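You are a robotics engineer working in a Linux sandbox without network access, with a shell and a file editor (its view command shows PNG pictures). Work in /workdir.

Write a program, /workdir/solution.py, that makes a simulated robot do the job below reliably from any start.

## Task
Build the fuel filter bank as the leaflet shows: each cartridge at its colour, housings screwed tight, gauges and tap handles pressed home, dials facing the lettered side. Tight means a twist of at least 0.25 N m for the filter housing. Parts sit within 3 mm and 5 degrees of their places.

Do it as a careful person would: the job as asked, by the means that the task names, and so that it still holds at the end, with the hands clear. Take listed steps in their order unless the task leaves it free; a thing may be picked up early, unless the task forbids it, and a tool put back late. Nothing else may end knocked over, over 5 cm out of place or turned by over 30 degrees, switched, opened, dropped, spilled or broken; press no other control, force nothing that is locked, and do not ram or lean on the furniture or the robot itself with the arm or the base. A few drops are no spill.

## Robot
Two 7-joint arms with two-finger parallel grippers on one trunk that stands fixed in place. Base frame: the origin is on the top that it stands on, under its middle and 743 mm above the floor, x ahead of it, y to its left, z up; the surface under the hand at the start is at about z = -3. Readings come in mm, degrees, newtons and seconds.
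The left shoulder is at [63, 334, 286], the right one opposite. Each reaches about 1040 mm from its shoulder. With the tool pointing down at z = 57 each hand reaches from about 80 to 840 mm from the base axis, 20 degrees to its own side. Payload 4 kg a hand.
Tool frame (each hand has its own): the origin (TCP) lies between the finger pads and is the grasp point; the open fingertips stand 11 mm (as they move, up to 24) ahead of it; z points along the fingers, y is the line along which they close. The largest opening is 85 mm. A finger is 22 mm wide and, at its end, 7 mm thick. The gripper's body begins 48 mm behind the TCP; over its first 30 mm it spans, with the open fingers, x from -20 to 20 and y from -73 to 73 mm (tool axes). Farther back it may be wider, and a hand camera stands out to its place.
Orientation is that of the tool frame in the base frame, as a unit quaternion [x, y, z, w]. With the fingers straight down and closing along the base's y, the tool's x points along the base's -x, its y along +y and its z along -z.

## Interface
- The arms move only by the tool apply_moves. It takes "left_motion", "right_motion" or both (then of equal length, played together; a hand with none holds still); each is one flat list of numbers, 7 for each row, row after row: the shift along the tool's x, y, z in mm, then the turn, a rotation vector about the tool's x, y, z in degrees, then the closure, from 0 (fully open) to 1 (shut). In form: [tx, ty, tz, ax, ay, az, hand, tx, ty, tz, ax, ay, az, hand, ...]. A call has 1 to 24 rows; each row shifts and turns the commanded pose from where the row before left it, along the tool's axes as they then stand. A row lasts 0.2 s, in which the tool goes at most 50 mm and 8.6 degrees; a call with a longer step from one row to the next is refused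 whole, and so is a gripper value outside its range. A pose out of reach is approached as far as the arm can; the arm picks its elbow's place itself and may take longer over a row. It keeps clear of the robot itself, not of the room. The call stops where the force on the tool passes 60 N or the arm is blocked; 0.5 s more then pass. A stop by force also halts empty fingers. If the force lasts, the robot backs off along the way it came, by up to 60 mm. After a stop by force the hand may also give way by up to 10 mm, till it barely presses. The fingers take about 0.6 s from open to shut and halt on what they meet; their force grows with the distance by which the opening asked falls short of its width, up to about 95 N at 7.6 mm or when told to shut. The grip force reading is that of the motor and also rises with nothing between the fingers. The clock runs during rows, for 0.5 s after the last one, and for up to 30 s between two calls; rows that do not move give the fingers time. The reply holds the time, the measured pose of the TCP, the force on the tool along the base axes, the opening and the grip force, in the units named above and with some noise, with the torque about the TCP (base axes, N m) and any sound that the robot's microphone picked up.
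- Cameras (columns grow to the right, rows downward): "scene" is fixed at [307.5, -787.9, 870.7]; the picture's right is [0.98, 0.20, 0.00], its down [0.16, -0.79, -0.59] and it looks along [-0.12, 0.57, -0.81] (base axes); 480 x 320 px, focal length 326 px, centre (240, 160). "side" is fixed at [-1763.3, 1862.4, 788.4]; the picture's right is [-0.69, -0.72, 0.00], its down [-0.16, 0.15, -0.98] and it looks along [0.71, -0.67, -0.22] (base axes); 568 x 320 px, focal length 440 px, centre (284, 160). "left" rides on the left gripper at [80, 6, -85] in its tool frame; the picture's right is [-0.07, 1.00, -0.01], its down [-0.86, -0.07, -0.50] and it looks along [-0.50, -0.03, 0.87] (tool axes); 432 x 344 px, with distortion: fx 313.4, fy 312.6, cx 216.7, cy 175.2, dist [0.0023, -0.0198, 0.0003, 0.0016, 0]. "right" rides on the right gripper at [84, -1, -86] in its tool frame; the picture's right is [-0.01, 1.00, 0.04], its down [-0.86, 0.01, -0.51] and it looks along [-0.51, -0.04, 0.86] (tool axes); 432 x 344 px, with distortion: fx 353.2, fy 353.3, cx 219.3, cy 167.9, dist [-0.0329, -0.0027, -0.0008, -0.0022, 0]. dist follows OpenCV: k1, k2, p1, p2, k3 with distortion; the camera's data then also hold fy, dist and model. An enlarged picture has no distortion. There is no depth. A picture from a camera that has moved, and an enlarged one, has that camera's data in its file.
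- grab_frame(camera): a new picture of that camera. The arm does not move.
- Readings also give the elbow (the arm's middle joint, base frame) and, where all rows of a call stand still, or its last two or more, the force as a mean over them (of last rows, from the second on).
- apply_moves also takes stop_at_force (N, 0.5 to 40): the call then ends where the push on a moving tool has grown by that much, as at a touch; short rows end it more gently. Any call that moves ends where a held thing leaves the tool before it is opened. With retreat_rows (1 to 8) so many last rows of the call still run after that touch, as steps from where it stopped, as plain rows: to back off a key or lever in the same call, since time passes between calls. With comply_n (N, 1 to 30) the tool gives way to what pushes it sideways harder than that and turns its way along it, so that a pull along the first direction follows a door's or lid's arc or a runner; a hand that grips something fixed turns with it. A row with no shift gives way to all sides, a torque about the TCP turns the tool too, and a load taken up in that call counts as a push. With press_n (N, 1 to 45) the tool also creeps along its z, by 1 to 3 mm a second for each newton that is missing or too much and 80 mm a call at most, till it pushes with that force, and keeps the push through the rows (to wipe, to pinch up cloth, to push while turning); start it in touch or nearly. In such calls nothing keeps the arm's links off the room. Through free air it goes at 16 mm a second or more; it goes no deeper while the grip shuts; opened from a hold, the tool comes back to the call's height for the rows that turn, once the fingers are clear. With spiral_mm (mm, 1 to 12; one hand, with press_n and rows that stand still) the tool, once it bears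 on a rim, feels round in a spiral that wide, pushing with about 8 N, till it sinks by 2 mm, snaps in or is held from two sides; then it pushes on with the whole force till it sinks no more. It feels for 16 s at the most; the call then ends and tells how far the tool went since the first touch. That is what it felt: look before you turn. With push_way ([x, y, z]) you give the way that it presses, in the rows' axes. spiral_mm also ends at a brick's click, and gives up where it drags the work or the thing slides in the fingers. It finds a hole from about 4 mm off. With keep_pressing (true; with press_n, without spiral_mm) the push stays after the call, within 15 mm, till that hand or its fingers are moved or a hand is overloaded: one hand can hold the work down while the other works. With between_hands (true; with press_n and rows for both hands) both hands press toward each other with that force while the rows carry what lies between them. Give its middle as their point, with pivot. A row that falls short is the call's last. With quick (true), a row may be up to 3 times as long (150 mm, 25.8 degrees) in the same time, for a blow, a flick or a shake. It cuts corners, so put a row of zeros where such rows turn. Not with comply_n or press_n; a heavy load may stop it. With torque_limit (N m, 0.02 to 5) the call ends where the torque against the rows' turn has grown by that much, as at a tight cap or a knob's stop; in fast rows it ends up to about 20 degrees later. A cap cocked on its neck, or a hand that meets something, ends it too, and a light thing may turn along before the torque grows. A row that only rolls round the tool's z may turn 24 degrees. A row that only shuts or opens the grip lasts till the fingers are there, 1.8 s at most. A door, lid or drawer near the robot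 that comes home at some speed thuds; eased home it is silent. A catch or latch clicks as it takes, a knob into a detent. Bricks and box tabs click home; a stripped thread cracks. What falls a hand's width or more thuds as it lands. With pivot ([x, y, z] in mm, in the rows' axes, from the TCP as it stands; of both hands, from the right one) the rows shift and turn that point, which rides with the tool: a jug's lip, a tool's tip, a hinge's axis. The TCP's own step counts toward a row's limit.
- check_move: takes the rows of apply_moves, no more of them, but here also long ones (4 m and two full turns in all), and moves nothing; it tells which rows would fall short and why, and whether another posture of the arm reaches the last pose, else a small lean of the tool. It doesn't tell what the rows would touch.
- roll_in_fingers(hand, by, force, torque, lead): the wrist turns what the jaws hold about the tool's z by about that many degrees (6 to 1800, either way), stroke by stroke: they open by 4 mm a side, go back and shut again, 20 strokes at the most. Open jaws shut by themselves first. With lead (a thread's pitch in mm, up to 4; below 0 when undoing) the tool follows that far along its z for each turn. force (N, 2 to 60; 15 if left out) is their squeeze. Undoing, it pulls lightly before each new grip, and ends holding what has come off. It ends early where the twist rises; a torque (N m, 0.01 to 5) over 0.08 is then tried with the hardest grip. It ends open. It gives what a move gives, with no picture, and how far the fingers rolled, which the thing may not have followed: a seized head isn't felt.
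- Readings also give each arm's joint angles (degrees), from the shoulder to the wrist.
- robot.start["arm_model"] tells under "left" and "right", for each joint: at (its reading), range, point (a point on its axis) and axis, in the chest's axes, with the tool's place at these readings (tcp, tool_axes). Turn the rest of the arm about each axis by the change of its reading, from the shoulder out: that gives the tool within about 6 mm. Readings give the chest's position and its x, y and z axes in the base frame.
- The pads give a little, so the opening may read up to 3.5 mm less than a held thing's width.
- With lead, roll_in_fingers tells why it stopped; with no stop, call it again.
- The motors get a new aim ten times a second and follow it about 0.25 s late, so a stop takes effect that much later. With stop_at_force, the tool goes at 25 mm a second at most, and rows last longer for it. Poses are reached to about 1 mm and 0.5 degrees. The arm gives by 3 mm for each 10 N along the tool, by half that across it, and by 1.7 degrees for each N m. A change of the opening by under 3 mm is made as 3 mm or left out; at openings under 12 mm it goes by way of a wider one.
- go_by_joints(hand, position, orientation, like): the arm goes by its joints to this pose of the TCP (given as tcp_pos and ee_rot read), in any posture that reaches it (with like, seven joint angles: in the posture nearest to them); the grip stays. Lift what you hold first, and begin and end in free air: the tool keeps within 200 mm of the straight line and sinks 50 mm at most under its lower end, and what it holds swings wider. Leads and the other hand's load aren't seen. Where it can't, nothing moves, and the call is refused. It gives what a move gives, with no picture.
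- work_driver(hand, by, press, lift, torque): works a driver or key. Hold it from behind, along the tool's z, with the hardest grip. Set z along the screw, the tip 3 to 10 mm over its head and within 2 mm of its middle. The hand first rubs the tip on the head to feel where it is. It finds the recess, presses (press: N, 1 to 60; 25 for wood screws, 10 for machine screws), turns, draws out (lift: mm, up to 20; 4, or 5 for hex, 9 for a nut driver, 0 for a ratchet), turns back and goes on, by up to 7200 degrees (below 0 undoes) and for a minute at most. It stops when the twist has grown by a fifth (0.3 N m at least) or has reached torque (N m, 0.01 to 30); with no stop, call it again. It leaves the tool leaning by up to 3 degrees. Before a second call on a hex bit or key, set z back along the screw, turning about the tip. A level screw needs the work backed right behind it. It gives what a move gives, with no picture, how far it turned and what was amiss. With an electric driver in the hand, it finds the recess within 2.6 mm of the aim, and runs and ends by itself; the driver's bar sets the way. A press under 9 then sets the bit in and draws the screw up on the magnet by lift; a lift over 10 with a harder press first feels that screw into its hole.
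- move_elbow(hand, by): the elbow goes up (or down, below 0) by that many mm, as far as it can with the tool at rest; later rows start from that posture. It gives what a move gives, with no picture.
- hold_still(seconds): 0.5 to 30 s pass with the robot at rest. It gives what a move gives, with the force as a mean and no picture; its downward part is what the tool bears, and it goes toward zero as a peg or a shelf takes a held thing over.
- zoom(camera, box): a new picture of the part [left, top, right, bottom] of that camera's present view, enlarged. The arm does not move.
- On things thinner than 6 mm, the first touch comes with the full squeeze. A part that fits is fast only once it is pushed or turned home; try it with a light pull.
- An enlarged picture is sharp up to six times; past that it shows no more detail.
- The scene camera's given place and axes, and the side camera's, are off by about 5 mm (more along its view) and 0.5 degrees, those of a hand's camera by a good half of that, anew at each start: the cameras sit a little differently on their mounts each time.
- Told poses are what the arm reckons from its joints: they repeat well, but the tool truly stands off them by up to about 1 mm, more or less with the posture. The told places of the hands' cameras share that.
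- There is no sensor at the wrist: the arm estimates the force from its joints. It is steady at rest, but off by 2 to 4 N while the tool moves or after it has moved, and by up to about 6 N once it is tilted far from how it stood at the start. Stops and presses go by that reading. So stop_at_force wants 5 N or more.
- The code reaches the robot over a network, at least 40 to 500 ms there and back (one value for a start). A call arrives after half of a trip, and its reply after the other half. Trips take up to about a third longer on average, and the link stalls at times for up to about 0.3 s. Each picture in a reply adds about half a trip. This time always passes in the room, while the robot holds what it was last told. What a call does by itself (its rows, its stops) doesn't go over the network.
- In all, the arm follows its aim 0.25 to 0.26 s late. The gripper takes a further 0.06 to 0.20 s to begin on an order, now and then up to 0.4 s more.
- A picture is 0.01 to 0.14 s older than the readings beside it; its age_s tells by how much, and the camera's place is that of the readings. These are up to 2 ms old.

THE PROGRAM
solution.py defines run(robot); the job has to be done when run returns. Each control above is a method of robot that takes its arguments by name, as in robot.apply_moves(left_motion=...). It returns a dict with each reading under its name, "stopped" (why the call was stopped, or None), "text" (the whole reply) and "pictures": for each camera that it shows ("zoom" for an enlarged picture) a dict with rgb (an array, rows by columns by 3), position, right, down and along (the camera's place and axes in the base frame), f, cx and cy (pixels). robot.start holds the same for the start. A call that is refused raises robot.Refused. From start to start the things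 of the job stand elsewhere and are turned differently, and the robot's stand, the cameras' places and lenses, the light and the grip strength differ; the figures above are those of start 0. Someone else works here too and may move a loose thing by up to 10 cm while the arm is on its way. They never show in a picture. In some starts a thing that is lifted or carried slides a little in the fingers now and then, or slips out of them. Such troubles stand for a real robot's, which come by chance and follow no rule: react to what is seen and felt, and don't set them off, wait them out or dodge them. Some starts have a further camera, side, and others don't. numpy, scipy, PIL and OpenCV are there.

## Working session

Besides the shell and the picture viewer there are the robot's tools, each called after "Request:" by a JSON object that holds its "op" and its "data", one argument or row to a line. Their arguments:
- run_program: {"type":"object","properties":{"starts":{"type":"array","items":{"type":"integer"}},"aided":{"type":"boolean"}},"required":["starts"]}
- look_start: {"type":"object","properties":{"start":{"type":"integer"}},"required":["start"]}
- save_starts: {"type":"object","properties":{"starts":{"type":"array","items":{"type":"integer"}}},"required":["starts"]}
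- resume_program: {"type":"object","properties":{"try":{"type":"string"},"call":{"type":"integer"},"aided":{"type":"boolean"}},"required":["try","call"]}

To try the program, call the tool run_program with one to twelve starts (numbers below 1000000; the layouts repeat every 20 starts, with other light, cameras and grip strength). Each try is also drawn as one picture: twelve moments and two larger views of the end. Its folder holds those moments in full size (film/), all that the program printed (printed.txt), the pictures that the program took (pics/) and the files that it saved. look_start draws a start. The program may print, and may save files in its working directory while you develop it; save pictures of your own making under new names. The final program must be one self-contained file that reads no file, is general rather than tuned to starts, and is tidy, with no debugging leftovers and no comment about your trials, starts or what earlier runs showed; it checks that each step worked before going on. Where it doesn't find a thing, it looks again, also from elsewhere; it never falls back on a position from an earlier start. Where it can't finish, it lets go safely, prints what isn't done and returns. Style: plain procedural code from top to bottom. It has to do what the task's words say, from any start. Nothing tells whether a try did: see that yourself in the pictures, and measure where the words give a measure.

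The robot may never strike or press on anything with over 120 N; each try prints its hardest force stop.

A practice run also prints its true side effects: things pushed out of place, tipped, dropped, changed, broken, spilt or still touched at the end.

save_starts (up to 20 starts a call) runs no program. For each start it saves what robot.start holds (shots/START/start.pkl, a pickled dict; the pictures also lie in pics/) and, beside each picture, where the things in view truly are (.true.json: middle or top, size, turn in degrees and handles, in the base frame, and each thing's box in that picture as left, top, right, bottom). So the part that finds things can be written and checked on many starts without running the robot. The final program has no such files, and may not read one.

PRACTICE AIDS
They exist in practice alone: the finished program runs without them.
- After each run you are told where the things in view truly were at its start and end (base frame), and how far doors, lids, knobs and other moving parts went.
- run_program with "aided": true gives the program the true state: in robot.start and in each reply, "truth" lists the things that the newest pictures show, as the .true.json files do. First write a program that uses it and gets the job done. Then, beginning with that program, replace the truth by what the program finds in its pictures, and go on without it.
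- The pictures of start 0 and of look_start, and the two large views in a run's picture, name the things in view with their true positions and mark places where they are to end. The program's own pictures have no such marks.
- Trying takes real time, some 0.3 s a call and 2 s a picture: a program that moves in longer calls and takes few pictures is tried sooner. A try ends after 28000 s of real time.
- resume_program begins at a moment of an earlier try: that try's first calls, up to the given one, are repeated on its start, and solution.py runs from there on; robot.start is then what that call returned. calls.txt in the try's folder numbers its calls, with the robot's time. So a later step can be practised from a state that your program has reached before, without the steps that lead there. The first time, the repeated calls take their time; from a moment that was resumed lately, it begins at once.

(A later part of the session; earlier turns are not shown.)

```bash
cd /workdir && cat src/p5_plan.py src/p6_hand.py
```

```text
# ---------------------------------------------------------------- choosing how to hold a part

# How each kind is held while it is fitted: the height of the grip on the part, the width there, and how far
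# the fingertips reach below that height.
TOP_HOLDS = {"ring": (1.8, 7.0, 1.4), "tube": (54.5, 17.0, 11), "cartridge": (55.5, 32.7, 10),
             "plug": (20.3, 14.0, 4.2), "housing": (85.0, 47.5, 11), "handle": (17.0, 15.0, 8),
             "gauge": (44.0, 17.8, 9)}

# Holds that leave the top free for the other hand: height, width, turns about the part's axis (None for any),
# and angles between the hand and that axis.
ACROSS, FROM_BELOW = (90, 105, 75, 120, 60, 135), (180, 165, 150)
SIDE_HOLDS = {
    "ring": [],
    "tube": [(20, 17.0, None, ACROSS)],
    "cartridge": [(20, 32.7, None, ACROSS)],
    "plug": [(10, 30.6, None, ACROSS), (5, 11.6, None, FROM_BELOW)],
    "housing": [(42, 47.0, None, ACROSS), (22, 47.0, None, ACROSS), (13, 47.5, None, FROM_BELOW)],
    "handle": [(17, 42.4, (90, 270), ACROSS + FROM_BELOW), (1, 15.0, (90, 270), (90,))],
    "gauge": [(41, 38.9, (90, 270), ACROSS), (10.5, 15.8, None, (90,))],
}

# The turns about its axis that make no difference to a fitted part.
SEAT_TURNS = {"handle": (0, 180), "gauge": (0,)}
ANY_TURN = tuple(range(0, 360, 15))

APPROACH, LIFT, WAITING = 60.0, 100.0, 35.0


def make_hold(point, width, spin, tilt, depth, slack):
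    """A hold: the tool's pose in the part's frame, the width held, and the opening with which the hand comes."""
    width *= W["scale"]
    pose = turn(z=spin) @ shift(*point) @ turn(y=180 + tilt) @ shift(z=depth - tip_reach(width))
    return {"pose": pose, "width": width, "open": min(width + slack, FULL_OPENING), "tilt": tilt, "spin": spin}


def depth_for(drop, tilt):
    """How far leaning fingers go past a point when their rounded corners end so far below it."""
    return (drop - 4.6 - 6.3 * abs(np.sin(np.radians(tilt)))) / np.cos(np.radians(tilt)) + 4.6


def top_holds(kind, slack):
    """A ring is pinched by its wall. Leaning fingers take a low part with their lower corners."""
    height, width, drop = TOP_HOLDS[kind]
    holds = []
    for tilt, spin, wall in itertools.product((0, 12, -12, 24, -24, 36, -36),
                                              (0, 180) if kind in SEAT_TURNS else ANY_TURN,
                                              (-21, 21) if kind == "ring" else (0,)):
        point = (-0.24 * tilt if drop < 5 else 0, wall * W["scale"], height * W["scale"])
        holds.append(dict(make_hold(point, width, spin, tilt, depth_for(drop * W["scale"], tilt), slack), top=True))
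    return holds


def side_holds(kind, slack, pose):
    holds = []
    for rank, (height, width, spins, tilts) in enumerate(SIDE_HOLDS[kind]):
        lowest = corners_of(placed(W["shapes"][kind], pose))[:, 2].min()
        drop = min(apply(pose, (0, 0, height * W["scale"]))[2] - lowest - 2.2, 13)
        for spin, tilt, side in itertools.product(spins or ANY_TURN, tilts, (1, -1)):
            lean = slant(pose @ turn(z=spin) @ turn(y=180 + side * tilt))
            if lean < 50:
                hold = make_hold((0, 0, height * W["scale"]), width, spin, side * tilt, depth_for(drop, lean), slack)
                holds.append(dict(hold, top=False, rank=rank))
    return holds


def hand_clearance(pose, hold, solids, limit=9.0):
    """The room round a hand that comes to this pose, shuts on the hold and rises."""
    wide, shut = hand_skin(round(hold["open"])), hand_skin(round(hold["width"]))
    for points in ([apply(pose, shut)] + [apply(pose @ shift(z=-back), wide) for back in (0, 20, 40, APPROACH)]
                   + [apply(shift(z=up) @ pose, shut) for up in (30, 65, LIFT)]):
        limit = clearance(points, solids, limit)
        if limit < 0:
            break
    return limit


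def seat_plan(hand, part, hold):
    """The cheapest way for this hand to fit the part with this hold, or None."""
    kind, seat = part["kind"], part["seat"]
    solids = obstacles(but=part)
    points = hand_skin(round(min(hold["open"], hold["width"] + 12)))
    options = []
    for spin in hold.get("turns") or SEAT_TURNS.get(kind, ANY_TURN):
        pose = shift(z=seat["let_go"]) @ seat["pose"] @ turn(z=spin) @ hold["pose"]
        outward = pose[:3, 3] - WRIST_TO_TCP * pose[:3, 2] - SHOULDERS[hand]
        twist = abs((heading(pose[:3, 0]) - heading(outward) + 180) % 360 - 180)
        along_bank = abs(pose[:3, 0] @ W["bank"][:3, 0]) if kind not in SEAT_TURNS else 0
        options.append((0.1 * twist + 25 * along_bank + 0.2 * max(0, 300 - norm(outward)), spin, pose))
    for cost, spin, pose in sorted(options, key=lambda option: option[0]):
        if clearance(apply(shift(z=4) @ pose, points), solids, 2) < 1.5:
            continue
        angles = posture_for(hand, [shift(z=seat["mouths"][0] + WAITING) @ pose, pose])
        if angles is not None:
            return {"cost": cost + 2.5 * abs(hold["tilt"]), "goal": seat["pose"] @ turn(z=spin), "angles": angles}
    return None


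def meeting_places(giver, part, hold, taken):
    """Poses of the part at which the hands could meet, each from its own side; low over free bench comes first."""
    ways = {giver: hold["pose"][:3, 2], OTHER[giver]: taken["pose"][:3, 2]}
    sideways = ways["right"] - ways["left"]
    downward = ways["right"] + ways["left"] - 0.01 * hold["pose"][:3, 0]
    centred = inv(frame(taken["pose"][:3, 3], sideways, downward))
    solids, places = obstacles(but=part), []
    for x, y in itertools.product((250, 330, 410), (0, -90, 90)):
        crowding = 80 - clearance(np.array([[x, y, W["bench"] + 30]]), solids, 80)
        for z, spin, lean in itertools.product((130, 200, 280), (0, -25, 25), (0, 30)):
            pose = shift(x, y, z) @ turn(z=spin) @ turn(y=-lean) @ frame((0, 0, 0), (0, 1, 0), -UP) @ centred
            places.append((crowding + 0.4 * z + abs(spin) + lean + 0.1 * abs(y) + 0.1 * abs(x - 380), pose))
    return [pose for _, pose in sorted(places, key=lambda place: place[0])]


def handover_plan(giver, part, hold):
    """How the other hand can take the part by its top from this hold and fit it, or None."""
    taker, solids = OTHER[giver], obstacles(but=part)
    giving = placed(hand_shape(hold["width"]), hold["pose"])
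    options = []
    for taken in top_holds(part["kind"], 16):
        if abs(taken["tilt"]) <= 12 and taken["spin"] % 30 == hold["spin"] % 30 or part["kind"] in SEAT_TURNS:
            points = apply(taken["pose"], hand_skin(round(taken["open"])))
            gap = clearance(points, giving, 15)
            facing = taken["pose"][:3, 0] @ hold["pose"][:3, 2]
            if gap > 3:
                options.append((2.5 * abs(taken["tilt"]) - 3 * gap + 10 * abs(facing), taken))
    for cost, taken in sorted(options, key=lambda option: option[0])[:10]:
        fitting = seat_plan(taker, part, taken)
        if not fitting:
            continue
        for place in meeting_places(giver, part, hold, taken)[:60]:
            ways = {giver: [place @ hold["pose"] @ shift(z=-back) for back in (0, APPROACH)],
                    taker: [place @ taken["pose"] @ shift(z=-back) for back in (APPROACH, 0)]}
            points = np.vstack([apply(pose, hand_skin(60)) for poses in ways.values() for pose in poses])
            if clearance(points, solids, 30) < 30 or points[:, 2].min() < W["bench"] + 40:
                continue
            angles = {hand: posture_for(hand, poses) for hand, poses in ways.items()}
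            if all(a is not None for a in angles.values()):
                return {"cost": 130 + cost + fitting["cost"], "hold": taken, "angles": angles}
    return None


def equal_poses(part):
    """The part's pose, and that with its ends swapped where they are alike; x lies level where any turn will do."""
    poses = [part["pose"]]
    if part["kind"] in ("ring", "tube", "cartridge"):
        poses.append(swapped(part))
    if part["kind"] not in SEAT_TURNS:
        poses = [frame(p[:3, 3], p[:3, 2], np.cross(UP, p[:3, 2]) + (1e-4, 0, 0)) for p in poses]
    return poses


def pick_plan(part):
    """The cheapest hand and hold with which the part can be picked up and brought to its seat, or None."""
    kind, solids, options = part["kind"], obstacles(but=part), []
    around, foot = beside(part), corners_of(shape_of(part))[:, 2].min()
    for pose, slack in itertools.product(equal_poses(part), (6,) if kind == "ring" else (16, 7)):
        for hold in top_holds(kind, slack) + side_holds(kind, slack, pose):
            lean = slant(pose @ hold["pose"])
            cost = lean + (16 - slack) + (0 if hold["top"] else 20 * hold["rank"])
            if lean < 50:
                options.append((cost + (2.5 * abs(hold["tilt"]) if hold["top"] else 85), cost, pose, hold))
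    best, onward = None, {}
    for least, cost, pose, hold in sorted(options, key=lambda option: option[0]):
        if best and least > best["cost"] - 10:
            break
        at = pose @ hold["pose"]
        gap = hand_clearance(at, hold, around)
        squeeze = 5 * (9 - gap) + 15 * sum(norm(turn_of(inv(at) @ tried)) < 20 for tried in part["tried"])
        if gap < 1 or best and least + squeeze > best["cost"] - 10:
            continue
        points = apply(at, hand_skin(round(hold["width"])))
        if points[:, 2].min() < min(W["bench"], foot) or clearance(points, solids, 1) < 0:
            continue
        for hand in HANDS:
            angles = posture_for(hand, [at @ shift(z=-APPROACH), at, shift(z=LIFT) @ at])
            if angles is None:
                continue
            if not part["seat"]:
                return {"cost": cost, "part": part, "hand": hand, "hold": hold, "pose": pose, "angles": angles}
            key = (hand, *inv(hold["pose"])[:3, 1 if kind in SEAT_TURNS else 2:].round(2).flat)
            if key not in onward:
                onward[key] = (seat_plan if hold["top"] else handover_plan)(hand, part, hold)
            if onward[key]:
                following = onward[key]["angles"] if hold["top"] else onward[key]["angles"][hand]
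                total = cost + squeeze + onward[key]["cost"] + 0.08 * np.abs(angles - following).max()
                if not best or total < best["cost"]:
                    best = {"cost": total, "part": part, "hand": hand, "hold": hold, "pose": pose, "angles": angles}
    return best




# ---------------------------------------------------------------- picking up, handing over, putting down

# How much narrower than a part the fingers are told to be, which sets the force of the grip.
SQUEEZE = {"ring": 5, "tube": 3, "cartridge": 2.5, "plug": 4, "housing": 4, "handle": 8, "gauge": 8}


def held_pose(hand):
    return tool(hand) @ W["held"][hand]["in_hand"]


def present_hold(part):
    return dict(part["hold"], pose=inv(part["in_hand"]))


def measure_in_hand(hand, also=np.zeros((0, 3))):
    """Measures how the held part sits in the fingers. Returns the view, which also shows the further points."""
    part = W["held"][hand]
    pause()
    require(is_holding(hand), f"the {part['kind']} slipped out")
    view = look(hand, np.vstack([corners_of(shape_of(part, held_pose(hand))), also]), 16)
    pads = (0, 0, tip_reach(opening(hand)) - 6)
    term = (W["shapes"][part["kind"]], view,
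            lambda values: tool_in_camera(hand) @ nudge(part["in_hand"], values, pads),
            placed(view["fingers"], tool_in_camera(hand)))
    values, (share,) = fit([term], (1.5, 0.4, 2, 1, 3, 1), (16, 12) + FINE)
    first = share
    for tilt, ahead, aside in itertools.product((0, 12, -12, 25, -25), (0, 5, 11, -5), (0, 6, -6)):
        if share < 0.8:
            slid, (slid_share,) = fit([term], (5, 0.4, 6, 1, 12, 1), (16, 12) + FINE, (aside, 0, ahead, 0, tilt, 0))
            if slid_share > share + 0.05:
                values, share = slid, slid_share
    note("in hand", [term], values, [first, share])
    require(share > 0.45, f"the {part['kind']} is not clearly seen in the fingers")
    part["in_hand"] = nudge(part["in_hand"], values, pads)
    return view


def take(hand, part, hold):
    """Closes in on a part from where the hand waits and grips it. Backs off again if that fails."""
    waiting, goal = W["aim"][hand], part["pose"] @ hold["pose"]
    if not (feel_to(hand, goal @ shift(z=-30)) or feel_to(hand, goal)):
        settle(hand, goal)
    if apart(tool(hand), goal) < 2.5:
        set_opening(hand, hold["width"] - SQUEEZE[part["kind"]])
        if is_holding(hand) and opening(hand) < hold["width"] + 3.5:
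            part.update(hold=hold, in_hand=inv(tool(hand)) @ part["pose"])
            part["in_hand"][1, 3] = inv(hold["pose"])[1, 3]
            W["held"] = {hand: part, OTHER[hand]: None}
            return
        set_opening(hand, hold["open"])
    glide_freely(hand, waiting, 15)
    raise Setback(f"the {hand} hand missed the {part['kind']}")


def let_go(hand, hold):
    """Opens the fingers and draws the hand back."""
    W["held"][hand] = None
    set_opening(hand, min(hold["open"], hold["width"] + 12))
    glide_freely(hand, tool(hand) @ shift(z=-APPROACH), 15)


def wait_at(hand, angles, hold, then=()):
    """Takes an empty hand to where it waits before a hold, and opens it for that hold."""
    set_opening(hand, min(opening(hand), hold["open"] - 8))
    require(travel(hand, angles, then), f"the {hand} arm has no clear way")
    set_opening(hand, hold["open"])
    pause()


def pick_up(plan, wary):
    """Picks a part up, after checking that it still lies there; if wary, that its neighbours do too."""
    part, hand, hold = plan["part"], plan["hand"], plan["hold"]
    part["pose"] = plan["pose"]
    part["tried"].append(part["pose"] @ hold["pose"])
    wait_at(hand, plan["angles"], hold, part["tried"][-1:])
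    views = [prepare(look(hand), W["leaflet"]), look(hand, corners_of(shape_of(part)))]
    gone = [part] if not confirm(part, views) else vanished(views[:wary], but=part)
    for lost in gone:
        forget(lost)
    require(not gone, "a part is no longer where it was")
    require(hand_clearance(part["pose"] @ hold["pose"], hold, beside(part)) > -0.5, "a part lies otherwise than it seemed")
    take(hand, part, hold)
    part["rest"] = part["pose"]
    glide_freely(hand, shift(z=LIFT) @ W["aim"][hand], 15)
    measure_in_hand(hand)


def hand_over(giver):
    """Lets the other hand take the held part by its top."""
    part, taker = W["held"][giver], OTHER[giver]
    for _ in range(3):
        hold = present_hold(part)
        plan = handover_plan(giver, part, hold)
        require(plan and travel(giver, plan["angles"][giver]), "the hands cannot meet")
        wait_at(taker, plan["angles"][taker], plan["hold"])
        measure_in_hand(giver)
        if apart(hold["pose"], inv(part["in_hand"])) < 3:
            break
    part["pose"] = held_pose(giver)
    pose, share = refine(part, [look(taker, corners_of(shape_of(part)))], (1, 1, 1, 1, 1, 1), (16, 12) + FINE)
    log("handover", round(share, 2), np.round(pose[:3, 3] - part["pose"][:3, 3], 1))
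    if share > 0.5:
        part["pose"] = pose
    take(taker, part, plan["hold"])
    let_go(giver, hold)
    measure_in_hand(taker)


def free_places(hand):
    """Joint angles from which the held part can be lowered onto free bench; between the hands comes first."""
    part, solids = W["held"][hand], obstacles()
    spots = grid(range(150, 520, 25), W["bank"][1, 3] + np.arange(-500, 501, 25), W["bench"])
    spots = [spot for spot in spots if clearance(spot[None], solids, 75) >= 75]
    for spot in sorted(spots, key=lambda spot: norm(spot[:2] - (380, W["bank"][1, 3] / 3)))[:40]:
        for spin in (0, 45, -45, 90, -90, 135, -135, 180):
            pose = turn(z=spin) @ (np.eye(4) if part["hold"]["top"] else part["rest"])
            corners = corners_of(shape_of(part, pose))
            goal = shift(*spot - (*corners[:, :2].mean(0), corners[:, 2].min())) @ pose @ inv(part["in_hand"])
            if slant(goal) < 55 and hand_clearance(goal, part["hold"], solids) > 5:
                angles = posture_for(hand, [shift(z=APPROACH) @ goal, goal])
                if angles is not None:
                    yield angles


def put_down(hand):
    """Lowers the held part till it touches, on free bench if there is a way to some, and lets it go."""
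    part = W["held"][hand]
    for angles in itertools.islice(free_places(hand), 4):
        if travel(hand, angles):
            break
    height = corners_of(shape_of(part, held_pose(hand)))[:, 2].min() - W["bench"]
    feel_to(hand, shift(z=-height - 2) @ W["aim"][hand])
    part.update(pose=held_pose(hand), tried=[])
    let_go(hand, part["hold"])


# ---------------------------------------------------------------- fitting a part

# The push, in N, that a part gets while it is still held, and how high above its seat it may then be.
FIRST_PUSH = {"plug": 45, "handle": 32, "gauge": 32}
ENTERED = {"ring": 3, "tube": 10, "cartridge": 20, "plug": 5, "housing": 8.6, "handle": 5, "gauge": 5}
TIGHT, PITCH = 0.5, 2.0


def bring_over_seat(hand):
    """Carries the held part to above its seat. Returns the tool's pose at which the part would sit in the seat."""
    part = W["held"][hand]
    for _ in range(3):
        hold = present_hold(part)
        plan = seat_plan(hand, part, hold)
        require(plan and travel(hand, plan["angles"], [plan["goal"] @ hold["pose"]]), "there is no way to the seat")
        view = measure_in_hand(hand, corners_of(shape_of(part, plan["goal"])))
        if apart(hold["pose"], inv(part["in_hand"])) < 3:
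            break
    fitted = [other for other in W["parts"] if other["done"]]
    tubes = [p for p in fitted if p["kind"] == "tube" and norm((p["pose"] - plan["goal"])[:2, 3]) < 5]
    marks = placed(scaled(BANK_EDGES, W["scale"]), W["bank"]) + [solid for p in fitted for solid in shape_of(p)]
    offset = np.zeros(3)
    for shape, screens, spread in [(marks, [], 0.7)] + [(shape_of(tube), beside(tube), 0.25) for tube in tubes]:
        term = (shape, view, lambda values: inv(eye_of(view)) @ shift(*offset + values),
                screens_in(view, placed(screens, shift(z=-1)) + shape_of(part, held_pose(hand))))
        values, (share,) = fit([term], (spread, spread, spread / 3), FINE)
        note("seat", [term], values, [share])
        offset = offset + values * (share > 0.4)
    return shift(*offset) @ plan["goal"] @ inv(part["in_hand"])


def lower(hand, goal, seat):
    """Moves down toward the goal, carefully through each mouth of the seat, till something stops the hand."""
    for mouth in seat["mouths"]:
        if feel_to(hand, shift(z=mouth + 3) @ goal):
            return
        settle(hand, shift(z=mouth + 3) @ goal)
        if feel_to(hand, shift(z=max(-9, seat["let_go"] - mouth - 3)) @ W["aim"][hand], 1.2):
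            return
    if not seat["let_go"]:
        feel_to(hand, shift(z=-1) @ goal, 3)


def insert(hand):
    """Sets the held part into its seat and lets it go."""
    part = W["held"][hand]
    kind, seat = part["kind"], part["seat"]
    for attempt in range(3):
        goal = bring_over_seat(hand)

        def height():
            return tool(hand)[2, 3] - goal[2, 3] - seat["let_go"]

        lower(hand, goal, seat)
        log("lowered", kind, np.round(tool(hand)[:3, 3] - goal[:3, 3], 1))
        pause()
        if is_holding(hand) and kind != "ring" and height() < seat["mouths"][-1] + 2:
            if attempt and height() > seat["mouths"][-1] - 2:
                press(hand, 12, spiral_mm=3)
            if kind in FIRST_PUSH or height() > ENTERED[kind] * W["scale"]:
                press(hand, FIRST_PUSH.get(kind, 6))
            log("pushed", kind, np.round(tool(hand)[:3, 3] - goal[:3, 3], 1))
        if height() < ENTERED[kind] * W["scale"] or not is_holding(hand):
            leave_on_seat(part)
            return let_go(hand, part["hold"])
        glide_freely(hand, shift(z=seat["mouths"][0] + WAITING) @ goal, 15)
        measure_in_hand(hand)
    raise Setback(f"the {kind} does not go into its seat")


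def leave_on_seat(part):
    part.update(pose=part["seat"]["pose"], done=True)
    part["seat"]["part"] = part


def find_on_seat(part, view):
    """The pose in which a view shows the part on its seat, or a little above it; or None."""
    results = [refine(part, [view], (0.7, 0.7, 3, 1, 1, 2), (12,) + FINE, shift(z=up) @ part["pose"]) for up in (0, 6)]
    pose, share = max(results, key=lambda result: result[1])
    log("on seat", part["kind"], np.round(pose[:3, 3] - part["pose"][:3, 3], 1), np.round(turn_of(inv(part["pose"]) @ pose), 1), round(share, 2))
    return pose if share > 0.5 and norm((pose - part["pose"])[:2, 3]) < 3 else None


def check_seat(part):
    """Where the part is seen on its seat, from where the nearest hand stands or else from two sides; or None."""
    corners = corners_of(shape_of(part))
    hand = min(HANDS, key=lambda hand: norm(tool(hand)[:3, 3] - middle_of(part)))
    pause()
    pose = find_on_seat(part, look(hand, corners, 15))
    for bearings in ((180, 135, 225), (0, 45, 315, 90, 270)):
        if pose is None:
            for view in view_of(middle_of(part), 320, points=corners, leans=(22, 12), bearings=bearings):
                pose = find_on_seat(part, view)
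    return pose


def come_over(part, hold):
    """Brings a hand over a part that is on its seat. Returns the hand, and its pose for the hold on the seated part."""
    plans = [(plan["cost"], hand, plan) for hand in HANDS if (plan := seat_plan(hand, part, hold))]
    require(plans, f"no hand reaches the top of the {part['kind']}")
    _, hand, plan = min(plans, key=lambda item: item[0] + 0.1 * norm(tool(item[1])[:3, 3] - middle_of(part)))
    wait_at(hand, plan["angles"], hold, [plan["goal"] @ hold["pose"]])
    return hand, plan["goal"] @ hold["pose"]


def push_down(part, newtons):
    """Pushes on a part's top with the fingertips. Returns how far above its seat the part is then felt to be."""
    width = 41 * W["scale"] if part["kind"] == "ring" else 0.0
    hold = {"pose": shift(z=height_of(part["kind"]) + tip_reach(width)) @ turn(y=180), "width": width, "open": width, "tilt": 0,
            "turns": ANY_TURN if part["kind"] not in SEAT_TURNS else (0, 180)}
    hand, goal = come_over(part, hold)
    above = shift(z=18 if part["kind"] == "ring" else 10) @ goal
    if not feel_to(hand, above):
        feel_to(hand, shift(z=-6) @ goal, 2)
    log("touched", part["kind"], np.round(tool(hand)[:3, 3] - goal[:3, 3], 1))
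    if newtons > 8 and tool(hand)[2, 3] > goal[2, 3] - 3:
        press(hand, min(newtons, 45))
        if newtons > 45:
            glide(hand, shift(z=0.3 * (45 - newtons)) @ W["aim"][hand], 0.5)
    height = tool(hand)[2, 3] - goal[2, 3]
    log("felt", part["kind"], np.round(tool(hand)[:3, 3] - goal[:3, 3], 1))
    glide_freely(hand, shift(z=height + APPROACH) @ goal, 15)
    return height


def screw_down(part, undo_first):
    """Turns a housing that sits on its thread. Tells whether the twist rose to the tight torque."""
    hold = top_holds("housing", 12)[0]
    hand, goal = come_over(part, hold)
    require(not feel_to(hand, shift(z=50) @ goal), "something is in the way above the housing")
    pause()
    pose = find_on_seat(part, look(hand, corners_of(shape_of(part)), 15))
    goal = shift(*((0, 0) if pose is None else (pose - part["pose"])[:2, 3]), 6.5) @ goal
    require(not feel_to(hand, goal), "the fingers do not pass the housing")
    settle(hand, goal)
    if undo_first:
        roll(hand, by=-540, force=40, torque=0.9, lead=-PITCH)
    set_opening(hand, hold["width"] - SQUEEZE["housing"])
    press(hand, 8)
    for _ in range(4):
        stopped = roll(hand, by=1440, force=20, torque=TIGHT, lead=PITCH)
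        if stopped:
            break
    let_go(hand, hold)
    return "torque asked for" in (stopped or "")


def secure(part):
    """Checks that a part is on its seat, and presses or screws it home."""
    kind = part["kind"]
    pose = check_seat(part)
    if kind in ("ring", "tube", "cartridge") and (pose is None or pose[2, 3] > part["pose"][2, 3] + 2):
        push_down(part, 12)
        pose = check_seat(part)
    if pose is None:
        part["seat"]["part"] = None
        forget(part)
        raise Setback(f"the {kind} is not on its seat")
    if kind == "housing":
        home = any(screw_down(part, undo_first) and push_down(part, 8) < 2 for undo_first in (False, True))
    elif kind in FIRST_PUSH:
        home = push_down(part, 45) < 1.2 or push_down(part, 54) < 2
    else:
        home = pose[2, 3] < part["pose"][2, 3] + 3
    require(home, f"the {kind} is not home")
```

```bash
cd /workdir && cat src/p2_fit.py src/p3_move.py
```

```text
# ---------------------------------------------------------------- fitting shapes to pictures

def make_view(hand, picture):
    """A picture without distortion, with its camera's told pose and its edges."""
    rgb = np.ascontiguousarray(picture["rgb"], np.uint8)
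    f, cx, cy = picture["f"], picture["cx"] - 0.5, picture["cy"] - 0.5
    if "dist" in picture:
        lens = np.array([[f, 0, cx], [0, picture.get("fy", f), cy], [0, 0, 1]])
        plain = np.array([[f, 0, cx], [0, f, cy], [0, 0, 1]])
        maps = cv2.initUndistortRectifyMap(lens, np.array(picture["dist"], float), None, plain,
                                           rgb.shape[1::-1], cv2.CV_32FC1)
        rgb = cv2.remap(rgb, *maps, cv2.INTER_CUBIC, borderMode=cv2.BORDER_REPLICATE)
    tone = cv2.GaussianBlur(20 * np.sqrt(rgb.astype(np.float32) + 10), (0, 0), 0.9)
    return {"hand": hand, "rgb": rgb, "f": f, "centre": np.array([cx, cy]), "size": np.array(rgb.shape[1::-1]),
            "told": frame(picture["position"], picture["along"], picture["right"]),
            "slopes": [cv2.Sobel(tone, cv2.CV_32F, *d) / 8 for d in ((1, 0), (0, 1))]}


def eye_of(view):
    return view["told"] @ W["lens_error"][view["hand"]]


def pixels(view, local):
    """Pixels of points given in the camera's frame."""
    return view["centre"] + view["f"] * local[..., :2] / np.maximum(local[..., 2:], 1)


def project(view, points):
    return pixels(view, apply(inv(eye_of(view)), points))


def in_picture(view, uv, border=2):
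    return ((uv > border) & (uv < view["size"] - 1 - border)).all(-1)


def sample(image, uv):
    return cv2.remap(image, uv.astype(np.float32), None, cv2.INTER_LINEAR, borderMode=cv2.BORDER_REPLICATE)


def outline(shape, pose, view, screens):
    """Visible points along the outlines of a shape's solids, in the shape's frame, and their normals in the picture.

    The pose and the screens (solids that may hide the shape) are given in the camera's frame.
    """
    points, normals, owners = [], [], []
    for index, solid in enumerate(shape):
        corners = apply(solid["pose"], solid["corners"])
        local = apply(pose, corners)
        if local[:, 2].min() < 20:
            continue
        uv = pixels(view, local)
        first = cv2.convexHull(uv.astype(np.float32), returnPoints=False)[:, 0]
        second = np.roll(first, -1)
        sides = uv[second] - uv[first]
        run_up = np.r_[0, np.cumsum(norm(sides))]
        along = np.arange(1.0, run_up[-1], np.clip(run_up[-1] / 120, 2, 8))
        side = np.searchsorted(run_up, along) - 1
        share = (along - run_up[side]) / norm(sides)[side]
        a, b = first[side], second[side]
        share = share * local[a, 2] / (share * local[a, 2] + (1 - share) * local[b, 2])
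        points.append(corners[a] + share[:, None] * (corners[b] - corners[a]))
        normals.append(unit(sides[side])[:, ::-1] * (1, -1))
        owners.append(np.full(len(side), index))
    if not points:
        return np.zeros((0, 3)), np.zeros((0, 2))
    points, normals, owners = np.vstack(points), np.vstack(normals), np.concatenate(owners)
    keep = in_picture(view, pixels(view, apply(pose, points)))
    points, normals, owners = points[keep], normals[keep], owners[keep]
    keep, eye, local = np.ones(len(points), bool), inv(pose)[:3, 3], apply(pose, points)
    for index, solid in enumerate(shape):
        if solid["half"].min() > 0:
            keep &= (owners == index) | ~hides(solid, points, eye)
    for solid in screens:
        keep &= ~hides(solid, local, np.zeros(3))
    return points[keep], normals[keep]


def edge_strength(view, uv, normals):
    """How strong an edge across each normal is at the pixels uv (points x trials x 2)."""
    dx, dy = (sample(slope, uv) for slope in view["slopes"])
    nx, ny = normals.astype(np.float32).T[:, :, None, None]
    return np.maximum(norm(dx * nx + dy * ny) - norm(dx * ny - dy * nx), 0) * in_picture(view, uv, 0)


def nearest_edges(view, uv, normals, reach):
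    """For each outline point, the distance along its normal to the likeliest edge, and a weight from 0 to 1."""
    steps = np.arange(-reach - 1, reach + 1.1, 1.0)
    strength = edge_strength(view, uv[:, None] + normals[:, None] * steps[:, None], normals)
    before, here, after = strength[:, :-2], strength[:, 1:-1], strength[:, 2:]
    weight = (here >= before) * (here > after) * here ** 2 / (here ** 2 + 2.5 ** 2)
    best = np.arange(len(uv)), np.argmax(weight * here ** 0.25 * np.exp(-(steps[1:-1] / reach) ** 2), 1)
    bend = np.minimum(before[best] - 2 * here[best] + after[best], -1e-6)
    return steps[1:-1][best[1]] + np.clip((before[best] - after[best]) / (2 * bend), -0.5, 0.5), weight[best]


def fit(terms, spread, reaches, guess=None):
    """Finds the parameters that lay outlines on the edges of pictures.

    A term is (shape, view, where, screens); where(parameters) gives the shape's pose in that camera's frame.
    spread is how far each parameter is expected to lie from zero, reaches are the search widths in pixels.
    Returns the parameters and, for each term, the share of its outline that lies on an edge.
    """
    spread = np.asarray(spread, float)
    values = np.zeros(len(spread)) if guess is None else np.array(guess, float)
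    for reach in reaches:
        slopes, misses, weights, shares = [], [], [], []
        for shape, view, where, screens in terms:
            pose = where(values)
            points, normals = outline(shape, pose, view, screens)
            if len(points) < 8:
                shares.append(0.0)
                continue
            uv = pixels(view, apply(pose, points))
            miss, weight = nearest_edges(view, uv, normals, reach)
            moved = [pixels(view, apply(where(values + step), points)) - uv for step in np.diag(spread) * 1e-3]
            slopes.append((np.array(moved) * normals).sum(-1).T * 1e3)
            misses.append(miss)
            weights.append(weight)
            shares.append(float(np.mean((weight > 0.25) & (np.abs(miss) < 1.5))))
        if not slopes:
            break
        slope, miss, weight = np.vstack(slopes), np.concatenate(misses), np.concatenate(weights)
        change = np.zeros(len(spread))
        for _ in range(6):
            trust = 0.2 * weight / (1 + ((miss - slope @ change) / (0.25 * reach)) ** 2)
            change = np.linalg.solve((slope.T * trust) @ slope + np.eye(len(spread)),
                                     (slope.T * trust) @ miss - values / spread)
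        values = values + change * spread
    return values, shares


# ---------------------------------------------------------------- the arms' geometry

UPPER_ARM, FOREARM, WRIST_TO_TCP, LINK_RADIUS = 420.8, 314.3, 309.6, 50.0
JOINT_MARGINS = np.array([8, 6, 8, 2.5, 8, 5, 6])
TUCKED = np.array([0.0, -20, 0, 105, 0, 90, 0])


def forward(hand, angles):
    """The tool's pose, and a point and the direction of each joint's axis."""
    model = W["robot"].start["arm_model"][hand]
    pose, points, axes = shift(*W["robot"].start["chest position"]), [], []
    for point, axis, angle in zip(np.array(model["point"]), np.array(model["axis"]), angles - np.array(model["at"])):
        points.append(apply(pose, point))
        axes.append(pose[:3, :3] @ axis)
        step = turn(*axis * angle)
        step[:3, 3] = point - step[:3, :3] @ point
        pose = pose @ step
    return pose @ frame(model["tcp"], model["tool_axes"][2], model["tool_axes"][0]), np.array(points), np.array(axes)


def within_limits(hand, angles, share=1.0):
    low, high = np.array(W["robot"].start["arm_model"][hand]["range"]).T
    return bool(np.all((angles > low + share * JOINT_MARGINS) & (angles < high - share * JOINT_MARGINS)))


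def reach_from(hand, angles, pose):
    """The joint angles that the arm comes to when it goes from these to the pose, or None."""
    for _ in range(25):
        now, points, axes = forward(hand, angles)
        miss = np.r_[pose[:3, 3] - now[:3, 3], 300 * np.radians(turn_of(pose @ inv(now)))]
        if norm(miss) < 0.3:
            return angles if within_limits(hand, angles) else None
        slope = np.vstack([np.cross(axes, now[:3, 3] - points).T, 300 * axes.T])
        change = np.degrees(slope.T @ np.linalg.solve(slope @ slope.T + 25 * np.eye(6), miss))
        angles = angles + change * min(1, 12 / np.abs(change).max())
    return None


def rough_postures(hand, pose):
    """Joint angles that about reach the pose with the elbow up, the easiest first."""
    span = pose[:3, 3] - WRIST_TO_TCP * pose[:3, 2] - SHOULDERS[hand]
    if not 240 < norm(span) < UPPER_ARM + FOREARM - 12:
        return []
    side = 1 if hand == "left" else -1
    out = (UPPER_ARM ** 2 - FOREARM ** 2 + span @ span) / (2 * norm(span))
    found = []
    for swivel, lean, flip in itertools.product(range(-60, 61, 12), (1, -1), (1, -1)):
        elbow = apply(frame((0, 0, 0), span, UP) @ turn(z=swivel), (np.sqrt(UPPER_ARM ** 2 - out ** 2), 0, out))
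        angles, axes = [], np.eye(4)
        for link, sign in ((unit(elbow), lean), (unit(span - elbow), 1), (pose[:3, 2], flip)):
            local = link @ axes[:3, :3]
            angles += [heading(sign * local), sign * np.degrees(np.arccos(np.clip(local[2], -1, 1)))]
            axes = axes @ turn(z=angles[-2]) @ turn(y=angles[-1])
        angles = np.array(angles + [heading(-pose[:3, 0] @ axes[:3, :3])]) * (-side, 1, side, 1, side, 1, side)
        if within_limits(hand, angles, 0.0):
            cramped = max(0, 25 - abs(angles[5])) + max(0, abs(angles[6]) - 150)
            found.append((abs(swivel) + 0.3 * (abs(angles[2]) + abs(angles[4])) + 2 * cramped, angles))
    return [angles for _, angles in sorted(found, key=lambda item: item[0])]


def link_points(hand, angles):
    """Points along the middle of the upper arm and the forearm."""
    points = forward(hand, angles)[1]
    return np.vstack([np.linspace(points[1], points[3], 9)[3:], np.linspace(points[3], points[5], 7)[1:]])


def link(a, b):
    return rod(LINK_RADIUS, -45, norm(b - a) + 45, frame(a, b - a, (0.6, 0.8, 0.01)))


def arm_shape(hand, angles):
    """The upper arm, the forearm, the hand and what it holds."""
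    pose, points, _ = forward(hand, angles)
    links = [link(points[1], points[3]), link(points[3], points[5])]
    return links + placed(hand_shape(opening(hand)) + load_shape(hand), pose)


def load_shape(hand):
    part = W["held"][hand]
    return shape_of(part, part["in_hand"]) if part else []


def arm_clearance(hand, angles, tool_points, solids, limit):
    """How far the arm, with these points riding on its tool, stays from the solids and the bench."""
    points = apply(forward(hand, angles)[0], tool_points)
    return min(clearance(points, solids, limit), points[:, 2].min() - W["bench"],
               clearance(link_points(hand, angles), solids, limit + LINK_RADIUS) - LINK_RADIUS)


def folds_onto_itself(hand, angles, gap=12):
    pose, points, _ = forward(hand, angles)
    return clearance(apply(pose, hand_skin(60)), [link(points[1], points[3])], gap) < gap


def posture_for(hand, poses, solids=()):
    """Joint angles for the first pose from which straight moves reach all the others, or None."""
    solids = STAND + W["fixtures"] + list(solids)
    for angles in rough_postures(hand, poses[0])[:6]:
        chain = []
        for pose in poses:
            angles = reach_from(hand, angles, pose)
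            if angles is None or clearance(link_points(hand, angles), solids, 99) < LINK_RADIUS + 25:
                break
            if folds_onto_itself(hand, angles, 20):
                break
            chain.append(angles)
        else:
            return chain[0]
    return None


# ---------------------------------------------------------------- moving

STILL = np.zeros(6)


class Setback(Exception):
    """A step did not work out."""


class Refusal(Setback):
    """The robot would not do a call."""


def require(condition, trouble):
    if not condition:
        raise Setback(trouble)


def call(control, **arguments):
    try:
        reply = getattr(W["robot"], control)(**arguments)
    except W["robot"].Refused as refusal:
        raise Refusal(str(refusal)) from None
    W["now"] = {**W["now"], **reply}
    return reply


def tool(hand):
    pose = shift(*W["now"][hand + "_tcp_pos"])
    pose[:3, :3] = Rotation.from_quat(W["now"][hand + "_ee_rot"]).as_matrix()
    return pose


def joints(hand):
    return np.array(W["now"][hand + "_joint angles"], float)


def opening(hand):
    return W["now"][hand + "_gripper_width"]


def is_holding(hand):
    """Whether something keeps the fingers wider than they were told to be."""
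    return opening(hand) > FULL_OPENING * (1 - W["closure"][hand]) + 0.7


def play(hand, steps, **options):
    """Plays rows of shift and turn with the grip as it was last set."""
    rows = [float(value) for step in steps for value in (*step, W["closure"][hand])]
    return call("apply_moves", **{hand + "_motion": rows}, **options)


def set_opening(hand, width):
    closure = float(np.clip(1 - width / FULL_OPENING, 0, 1))
    if abs(closure - W["closure"][hand]) > 0.01:
        W["closure"][hand] = closure
        play(hand, [STILL])


def glide(hand, pose, pace=30.0, **options):
    """Moves the tool in a straight line, by at most pace mm a row. Tells why it was stopped, if it was."""
    start = W["aim"][hand]
    count = int(max(norm(pose[:3, 3] - start[:3, 3]) / pace, norm(turn_of(inv(start) @ pose)) / 7)) + 1
    way = [blend(start, pose, share) for share in np.linspace(0, 1, count + 1)]
    steps = [np.r_[(inv(a) @ b)[:3, 3], turn_of(inv(a) @ b)] for a, b in zip(way, way[1:])]
    for first in range(0, count, 24):
        stopped = play(hand, steps[first:first + 24], **options)["stopped"]
        if stopped:
            break
    W["aim"][hand] = tool(hand) if stopped else pose
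    return stopped


def glide_freely(hand, pose, pace=30.0, within=2.0):
    """Moves the tool through free air, and makes up for what it falls short."""
    for _ in range(3):
        stopped = glide(hand, pose, pace)
        require(not stopped, f"the {hand} arm was stopped ({stopped})")
        if within < 2:
            pause()
        miss = inv(pose) @ tool(hand)
        if max(norm(miss[:3, 3]), norm(turn_of(miss))) < within:
            return
        W["aim"][hand] = blend(pose, tool(hand), 1 if norm(miss[:3, 3]) > 2 else 0.7)
    require(norm(miss[:3, 3]) < 3, f"the {hand} hand did not get there")


def settle(hand, pose):
    glide_freely(hand, pose, 15, within=0.6)


def feel_to(hand, pose, pace=5.0):
    """Moves the tool slowly, till it is there or touches something. Tells whether it touched."""
    return bool(glide(hand, pose, pace, stop_at_force=8))


def press(hand, newtons, **options):
    """Pushes straight down. The arm's aim then lies below the tool by as much as the arm gives."""
    play(hand, [STILL] * 6, press_n=newtons, push_way=(-tool(hand)[2, :3]).tolist(), **options)
    W["aim"][hand] = shift(z=tool(hand)[2, 3] - 0.4 * newtons - W["aim"][hand][2, 3]) @ W["aim"][hand]


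def roll(hand, **arguments):
    """Turns what is between the fingers about the tool's axis. Tells why it stopped, if it did."""
    stopped = call("roll_in_fingers", hand=hand, **arguments)["stopped"]
    W["aim"][hand], W["closure"][hand] = tool(hand), 1 - opening(hand) / FULL_OPENING
    return stopped


def joint_steps(start, goal):
    return np.linspace(start, goal, 2 + int(np.abs(goal - start) @ (11, 11, 8, 9, 6, 6, 2) / 22))


def find_route(hand, goal, least_stops=0):
    """Joint angles to pass through, so that the arm gets to the goal clear of everything; or None."""
    start, solids = joints(hand), obstacles() + arm_shape(OTHER[hand], joints(OTHER[hand]))
    points = np.vstack([hand_skin(round(opening(hand)))] + [skin([solid]) for solid in load_shape(hand)])
    gaps = [arm_clearance(hand, end, points, solids, 32) for end in (start, goal)]
    if gaps[1] < 1:
        return None
    room = min(gaps) - 0.2 * abs(min(gaps)) - 0.5
    sides = []
    for end in (start, goal):
        pose = forward(hand, end)[0]
        near = [reach_from(hand, end, away) for away in (pose @ shift(z=-90), shift(z=130) @ pose)]
        tucked = np.r_[np.clip(end[0] - end[2], -160, 160), TUCKED[1:6], end[6]]
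        sides.append([angles for angles in near if angles is not None] + [tucked])
    stops = [start] + sides[0] + sides[1][::-1] + [goal]

    @functools.cache
    def is_free(a, b):
        return all(arm_clearance(hand, angles, points, solids, 32) > room and not folds_onto_itself(hand, angles)
                   for angles in joint_steps(stops[a], stops[b])[1:-1])

    routes = [(0, *between, len(stops) - 1) for count in range(least_stops, len(stops) - 1)
              for between in itertools.combinations(range(1, len(stops) - 1), count)]
    for route in sorted(routes, key=lambda r: sum(norm(stops[a] - stops[b]) + 15 for a, b in zip(r, r[1:]))):
        if all(is_free(a, b) for a, b in zip(route, route[1:])):
            return [stops[i] for i in route[1:]]
    return None


def swing(hand, goal):
    """Goes straight in joint space, in legs that are short enough to keep the tool near a straight line."""
    way = np.array([forward(hand, angles)[0][:3, 3] for angles in np.linspace(joints(hand), goal, 9)])
    bulge = max(norm(way - np.linspace(way[0], way[-1], 9)).max(), 4 * (way[[0, -1], 2].min() - way[:, 2].min()))
    for angles in np.linspace(joints(hand), goal, 2 + int(np.sqrt(bulge / 120)))[1:]:
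        pose = forward(hand, angles)[0]
        reply = call("go_by_joints", hand=hand, position=pose[:3, 3].tolist(), like=angles.tolist(),
                     orientation=Rotation.from_matrix(pose[:3, :3]).as_quat().tolist())
        W["aim"][hand] = tool(hand) if reply["stopped"] else pose
        require(not reply["stopped"], f"the {hand} arm was stopped ({reply['stopped']})")


def follow(hand, route):
    """Takes the arm along a route. Tells whether there was one and the robot agreed to it."""
    try:
        for angles in route or ():
            swing(hand, angles)
    except Refusal:
        return False
    return bool(route)


def make_room(hand, postures, wanted):
    """Tucks the other arm away if it is nearer than wanted to any of these postures of this one."""
    other = OTHER[hand]
    solids = [solid for angles in postures for solid in arm_shape(hand, angles)]

    def gap(angles):
        return arm_clearance(other, angles, hand_skin(round(opening(other))), solids, wanted)

    if not W["held"][other] and gap(joints(other)) < wanted:
        tucks = [np.r_[first, TUCKED[1:6], joints(other)[6]] for first in (-50, -90, -10, -130, 30)]
        for goal in sorted(tucks, key=gap, reverse=True):
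            if gap(goal) < gap(joints(other)) + 5 or follow(other, find_route(other, goal)):
                return


def travel(hand, goal, then=()):
    """Takes the arm to these joint angles, with room for the straight moves that follow. Tells whether it could."""
    ahead = [goal] + [angles for pose in then if (angles := reach_from(hand, goal, pose)) is not None]
    for wanted, least_stops in ((80, 0), (160, 0), (160, 3)):
        make_room(hand, ahead + list(np.linspace(joints(hand), goal, 6)[1:-1]), wanted)
        if follow(hand, find_route(hand, goal, least_stops)):
            return True
    return False


# ---------------------------------------------------------------- looking

def tool_in_camera(hand):
    return inv(W["lens_error"][hand]) @ np.mean(W["mounts"][hand], axis=0)


def look(hand, points=None, margin=8.0):
    """A view from a hand's camera: all it sees, or enlarged round some points."""
    if points is None:
        picture = call("grab_frame", camera=hand)["pictures"][hand]
    else:
        lens = W["robot"].start["pictures"][hand]
        size = np.array(np.shape(lens["rgb"])[1::-1])
        local = apply(tool_in_camera(hand) @ inv(tool(hand)), points)
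        uv = pixels({"centre": np.array([lens["cx"], lens["cy"]]), "f": lens["f"]}, local)
        half = np.ptp(uv, axis=0) / 2 + margin * lens["f"] / max(local[:, 2].min(), 50)
        half = size * np.clip((half / size).max(), 1 / 12, 1 / 2)
        middle = np.clip((uv.min(0) + uv.max(0)) / 2, half, size - half)
        box = [int(round(edge)) for edge in (*(middle - half), *(middle + half))]
        picture = call("zoom", camera=hand, box=box)["pictures"]["zoom"]
    view = make_view(hand, picture)
    W["mounts"][hand].append(inv(view["told"]) @ tool(hand))
    view["fingers"] = hand_shape(opening(hand))[6:]
    view["arms"] = arm_shape(hand, joints(hand))[:1] + arm_shape(OTHER[hand], joints(OTHER[hand]))[:18]
    return view


def screens_in(view, solids=()):
    """The robot's own parts and some further solids, in the frame of the view's camera."""
    eye = inv(eye_of(view))
    screens = placed(view["fingers"], tool_in_camera(view["hand"]))
    for solid in placed(view["arms"] + list(solids), eye):
        centre, radius = solid["pose"][:3, 3], norm(solid["half"])
        if centre[2] < 2 * radius or in_picture(view, pixels(view, centre), -1.5 * radius * view["f"] / centre[2]):
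            screens.append(solid)
    return screens


def pause():
    call("hold_still", seconds=0.5)


def aim_camera(hand, target, away, leans=(0, 15, 30), spins=range(0, 360, 30), bearings=range(0, 360, 45)):
    """Points a hand's camera at the target from about so far away. Tells whether it could."""
    options = []
    for lean in leans:
        for bearing, spin in itertools.product(bearings if lean else (0,), spins):
            line = (turn(z=bearing) @ turn(y=lean))[:3, 2]
            pose = frame(target + away * line, -line, turn(z=spin)[:3, 0]) @ tool_in_camera(hand)
            options.append((2 * abs(lean - leans[0]) + slant(pose) + 0.3 * norm(turn_of(inv(tool(hand)) @ pose)), pose))
    solids = obstacles()
    for _, pose in sorted(options, key=lambda option: option[0]):
        eye = (pose @ inv(tool_in_camera(hand)))[:3, 3]
        if slant(pose) > 62 or clearance(apply(pose, hand_skin(85)), solids, 30) < 30:
            continue
        angles = posture_for(hand, [pose])
        if angles is None or any(hides(s, target[None], eye, 15)[0] for s in STAND + arm_shape(hand, angles)[:1]):
            continue
        if not travel(hand, angles):
            break
        set_opening(hand, FULL_OPENING)
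        pause()
        return True
    return False


def slant(pose):
    """How far the tool is from pointing straight down."""
    return np.degrees(np.arccos(np.clip(-pose[2, 2], -1, 1)))
```

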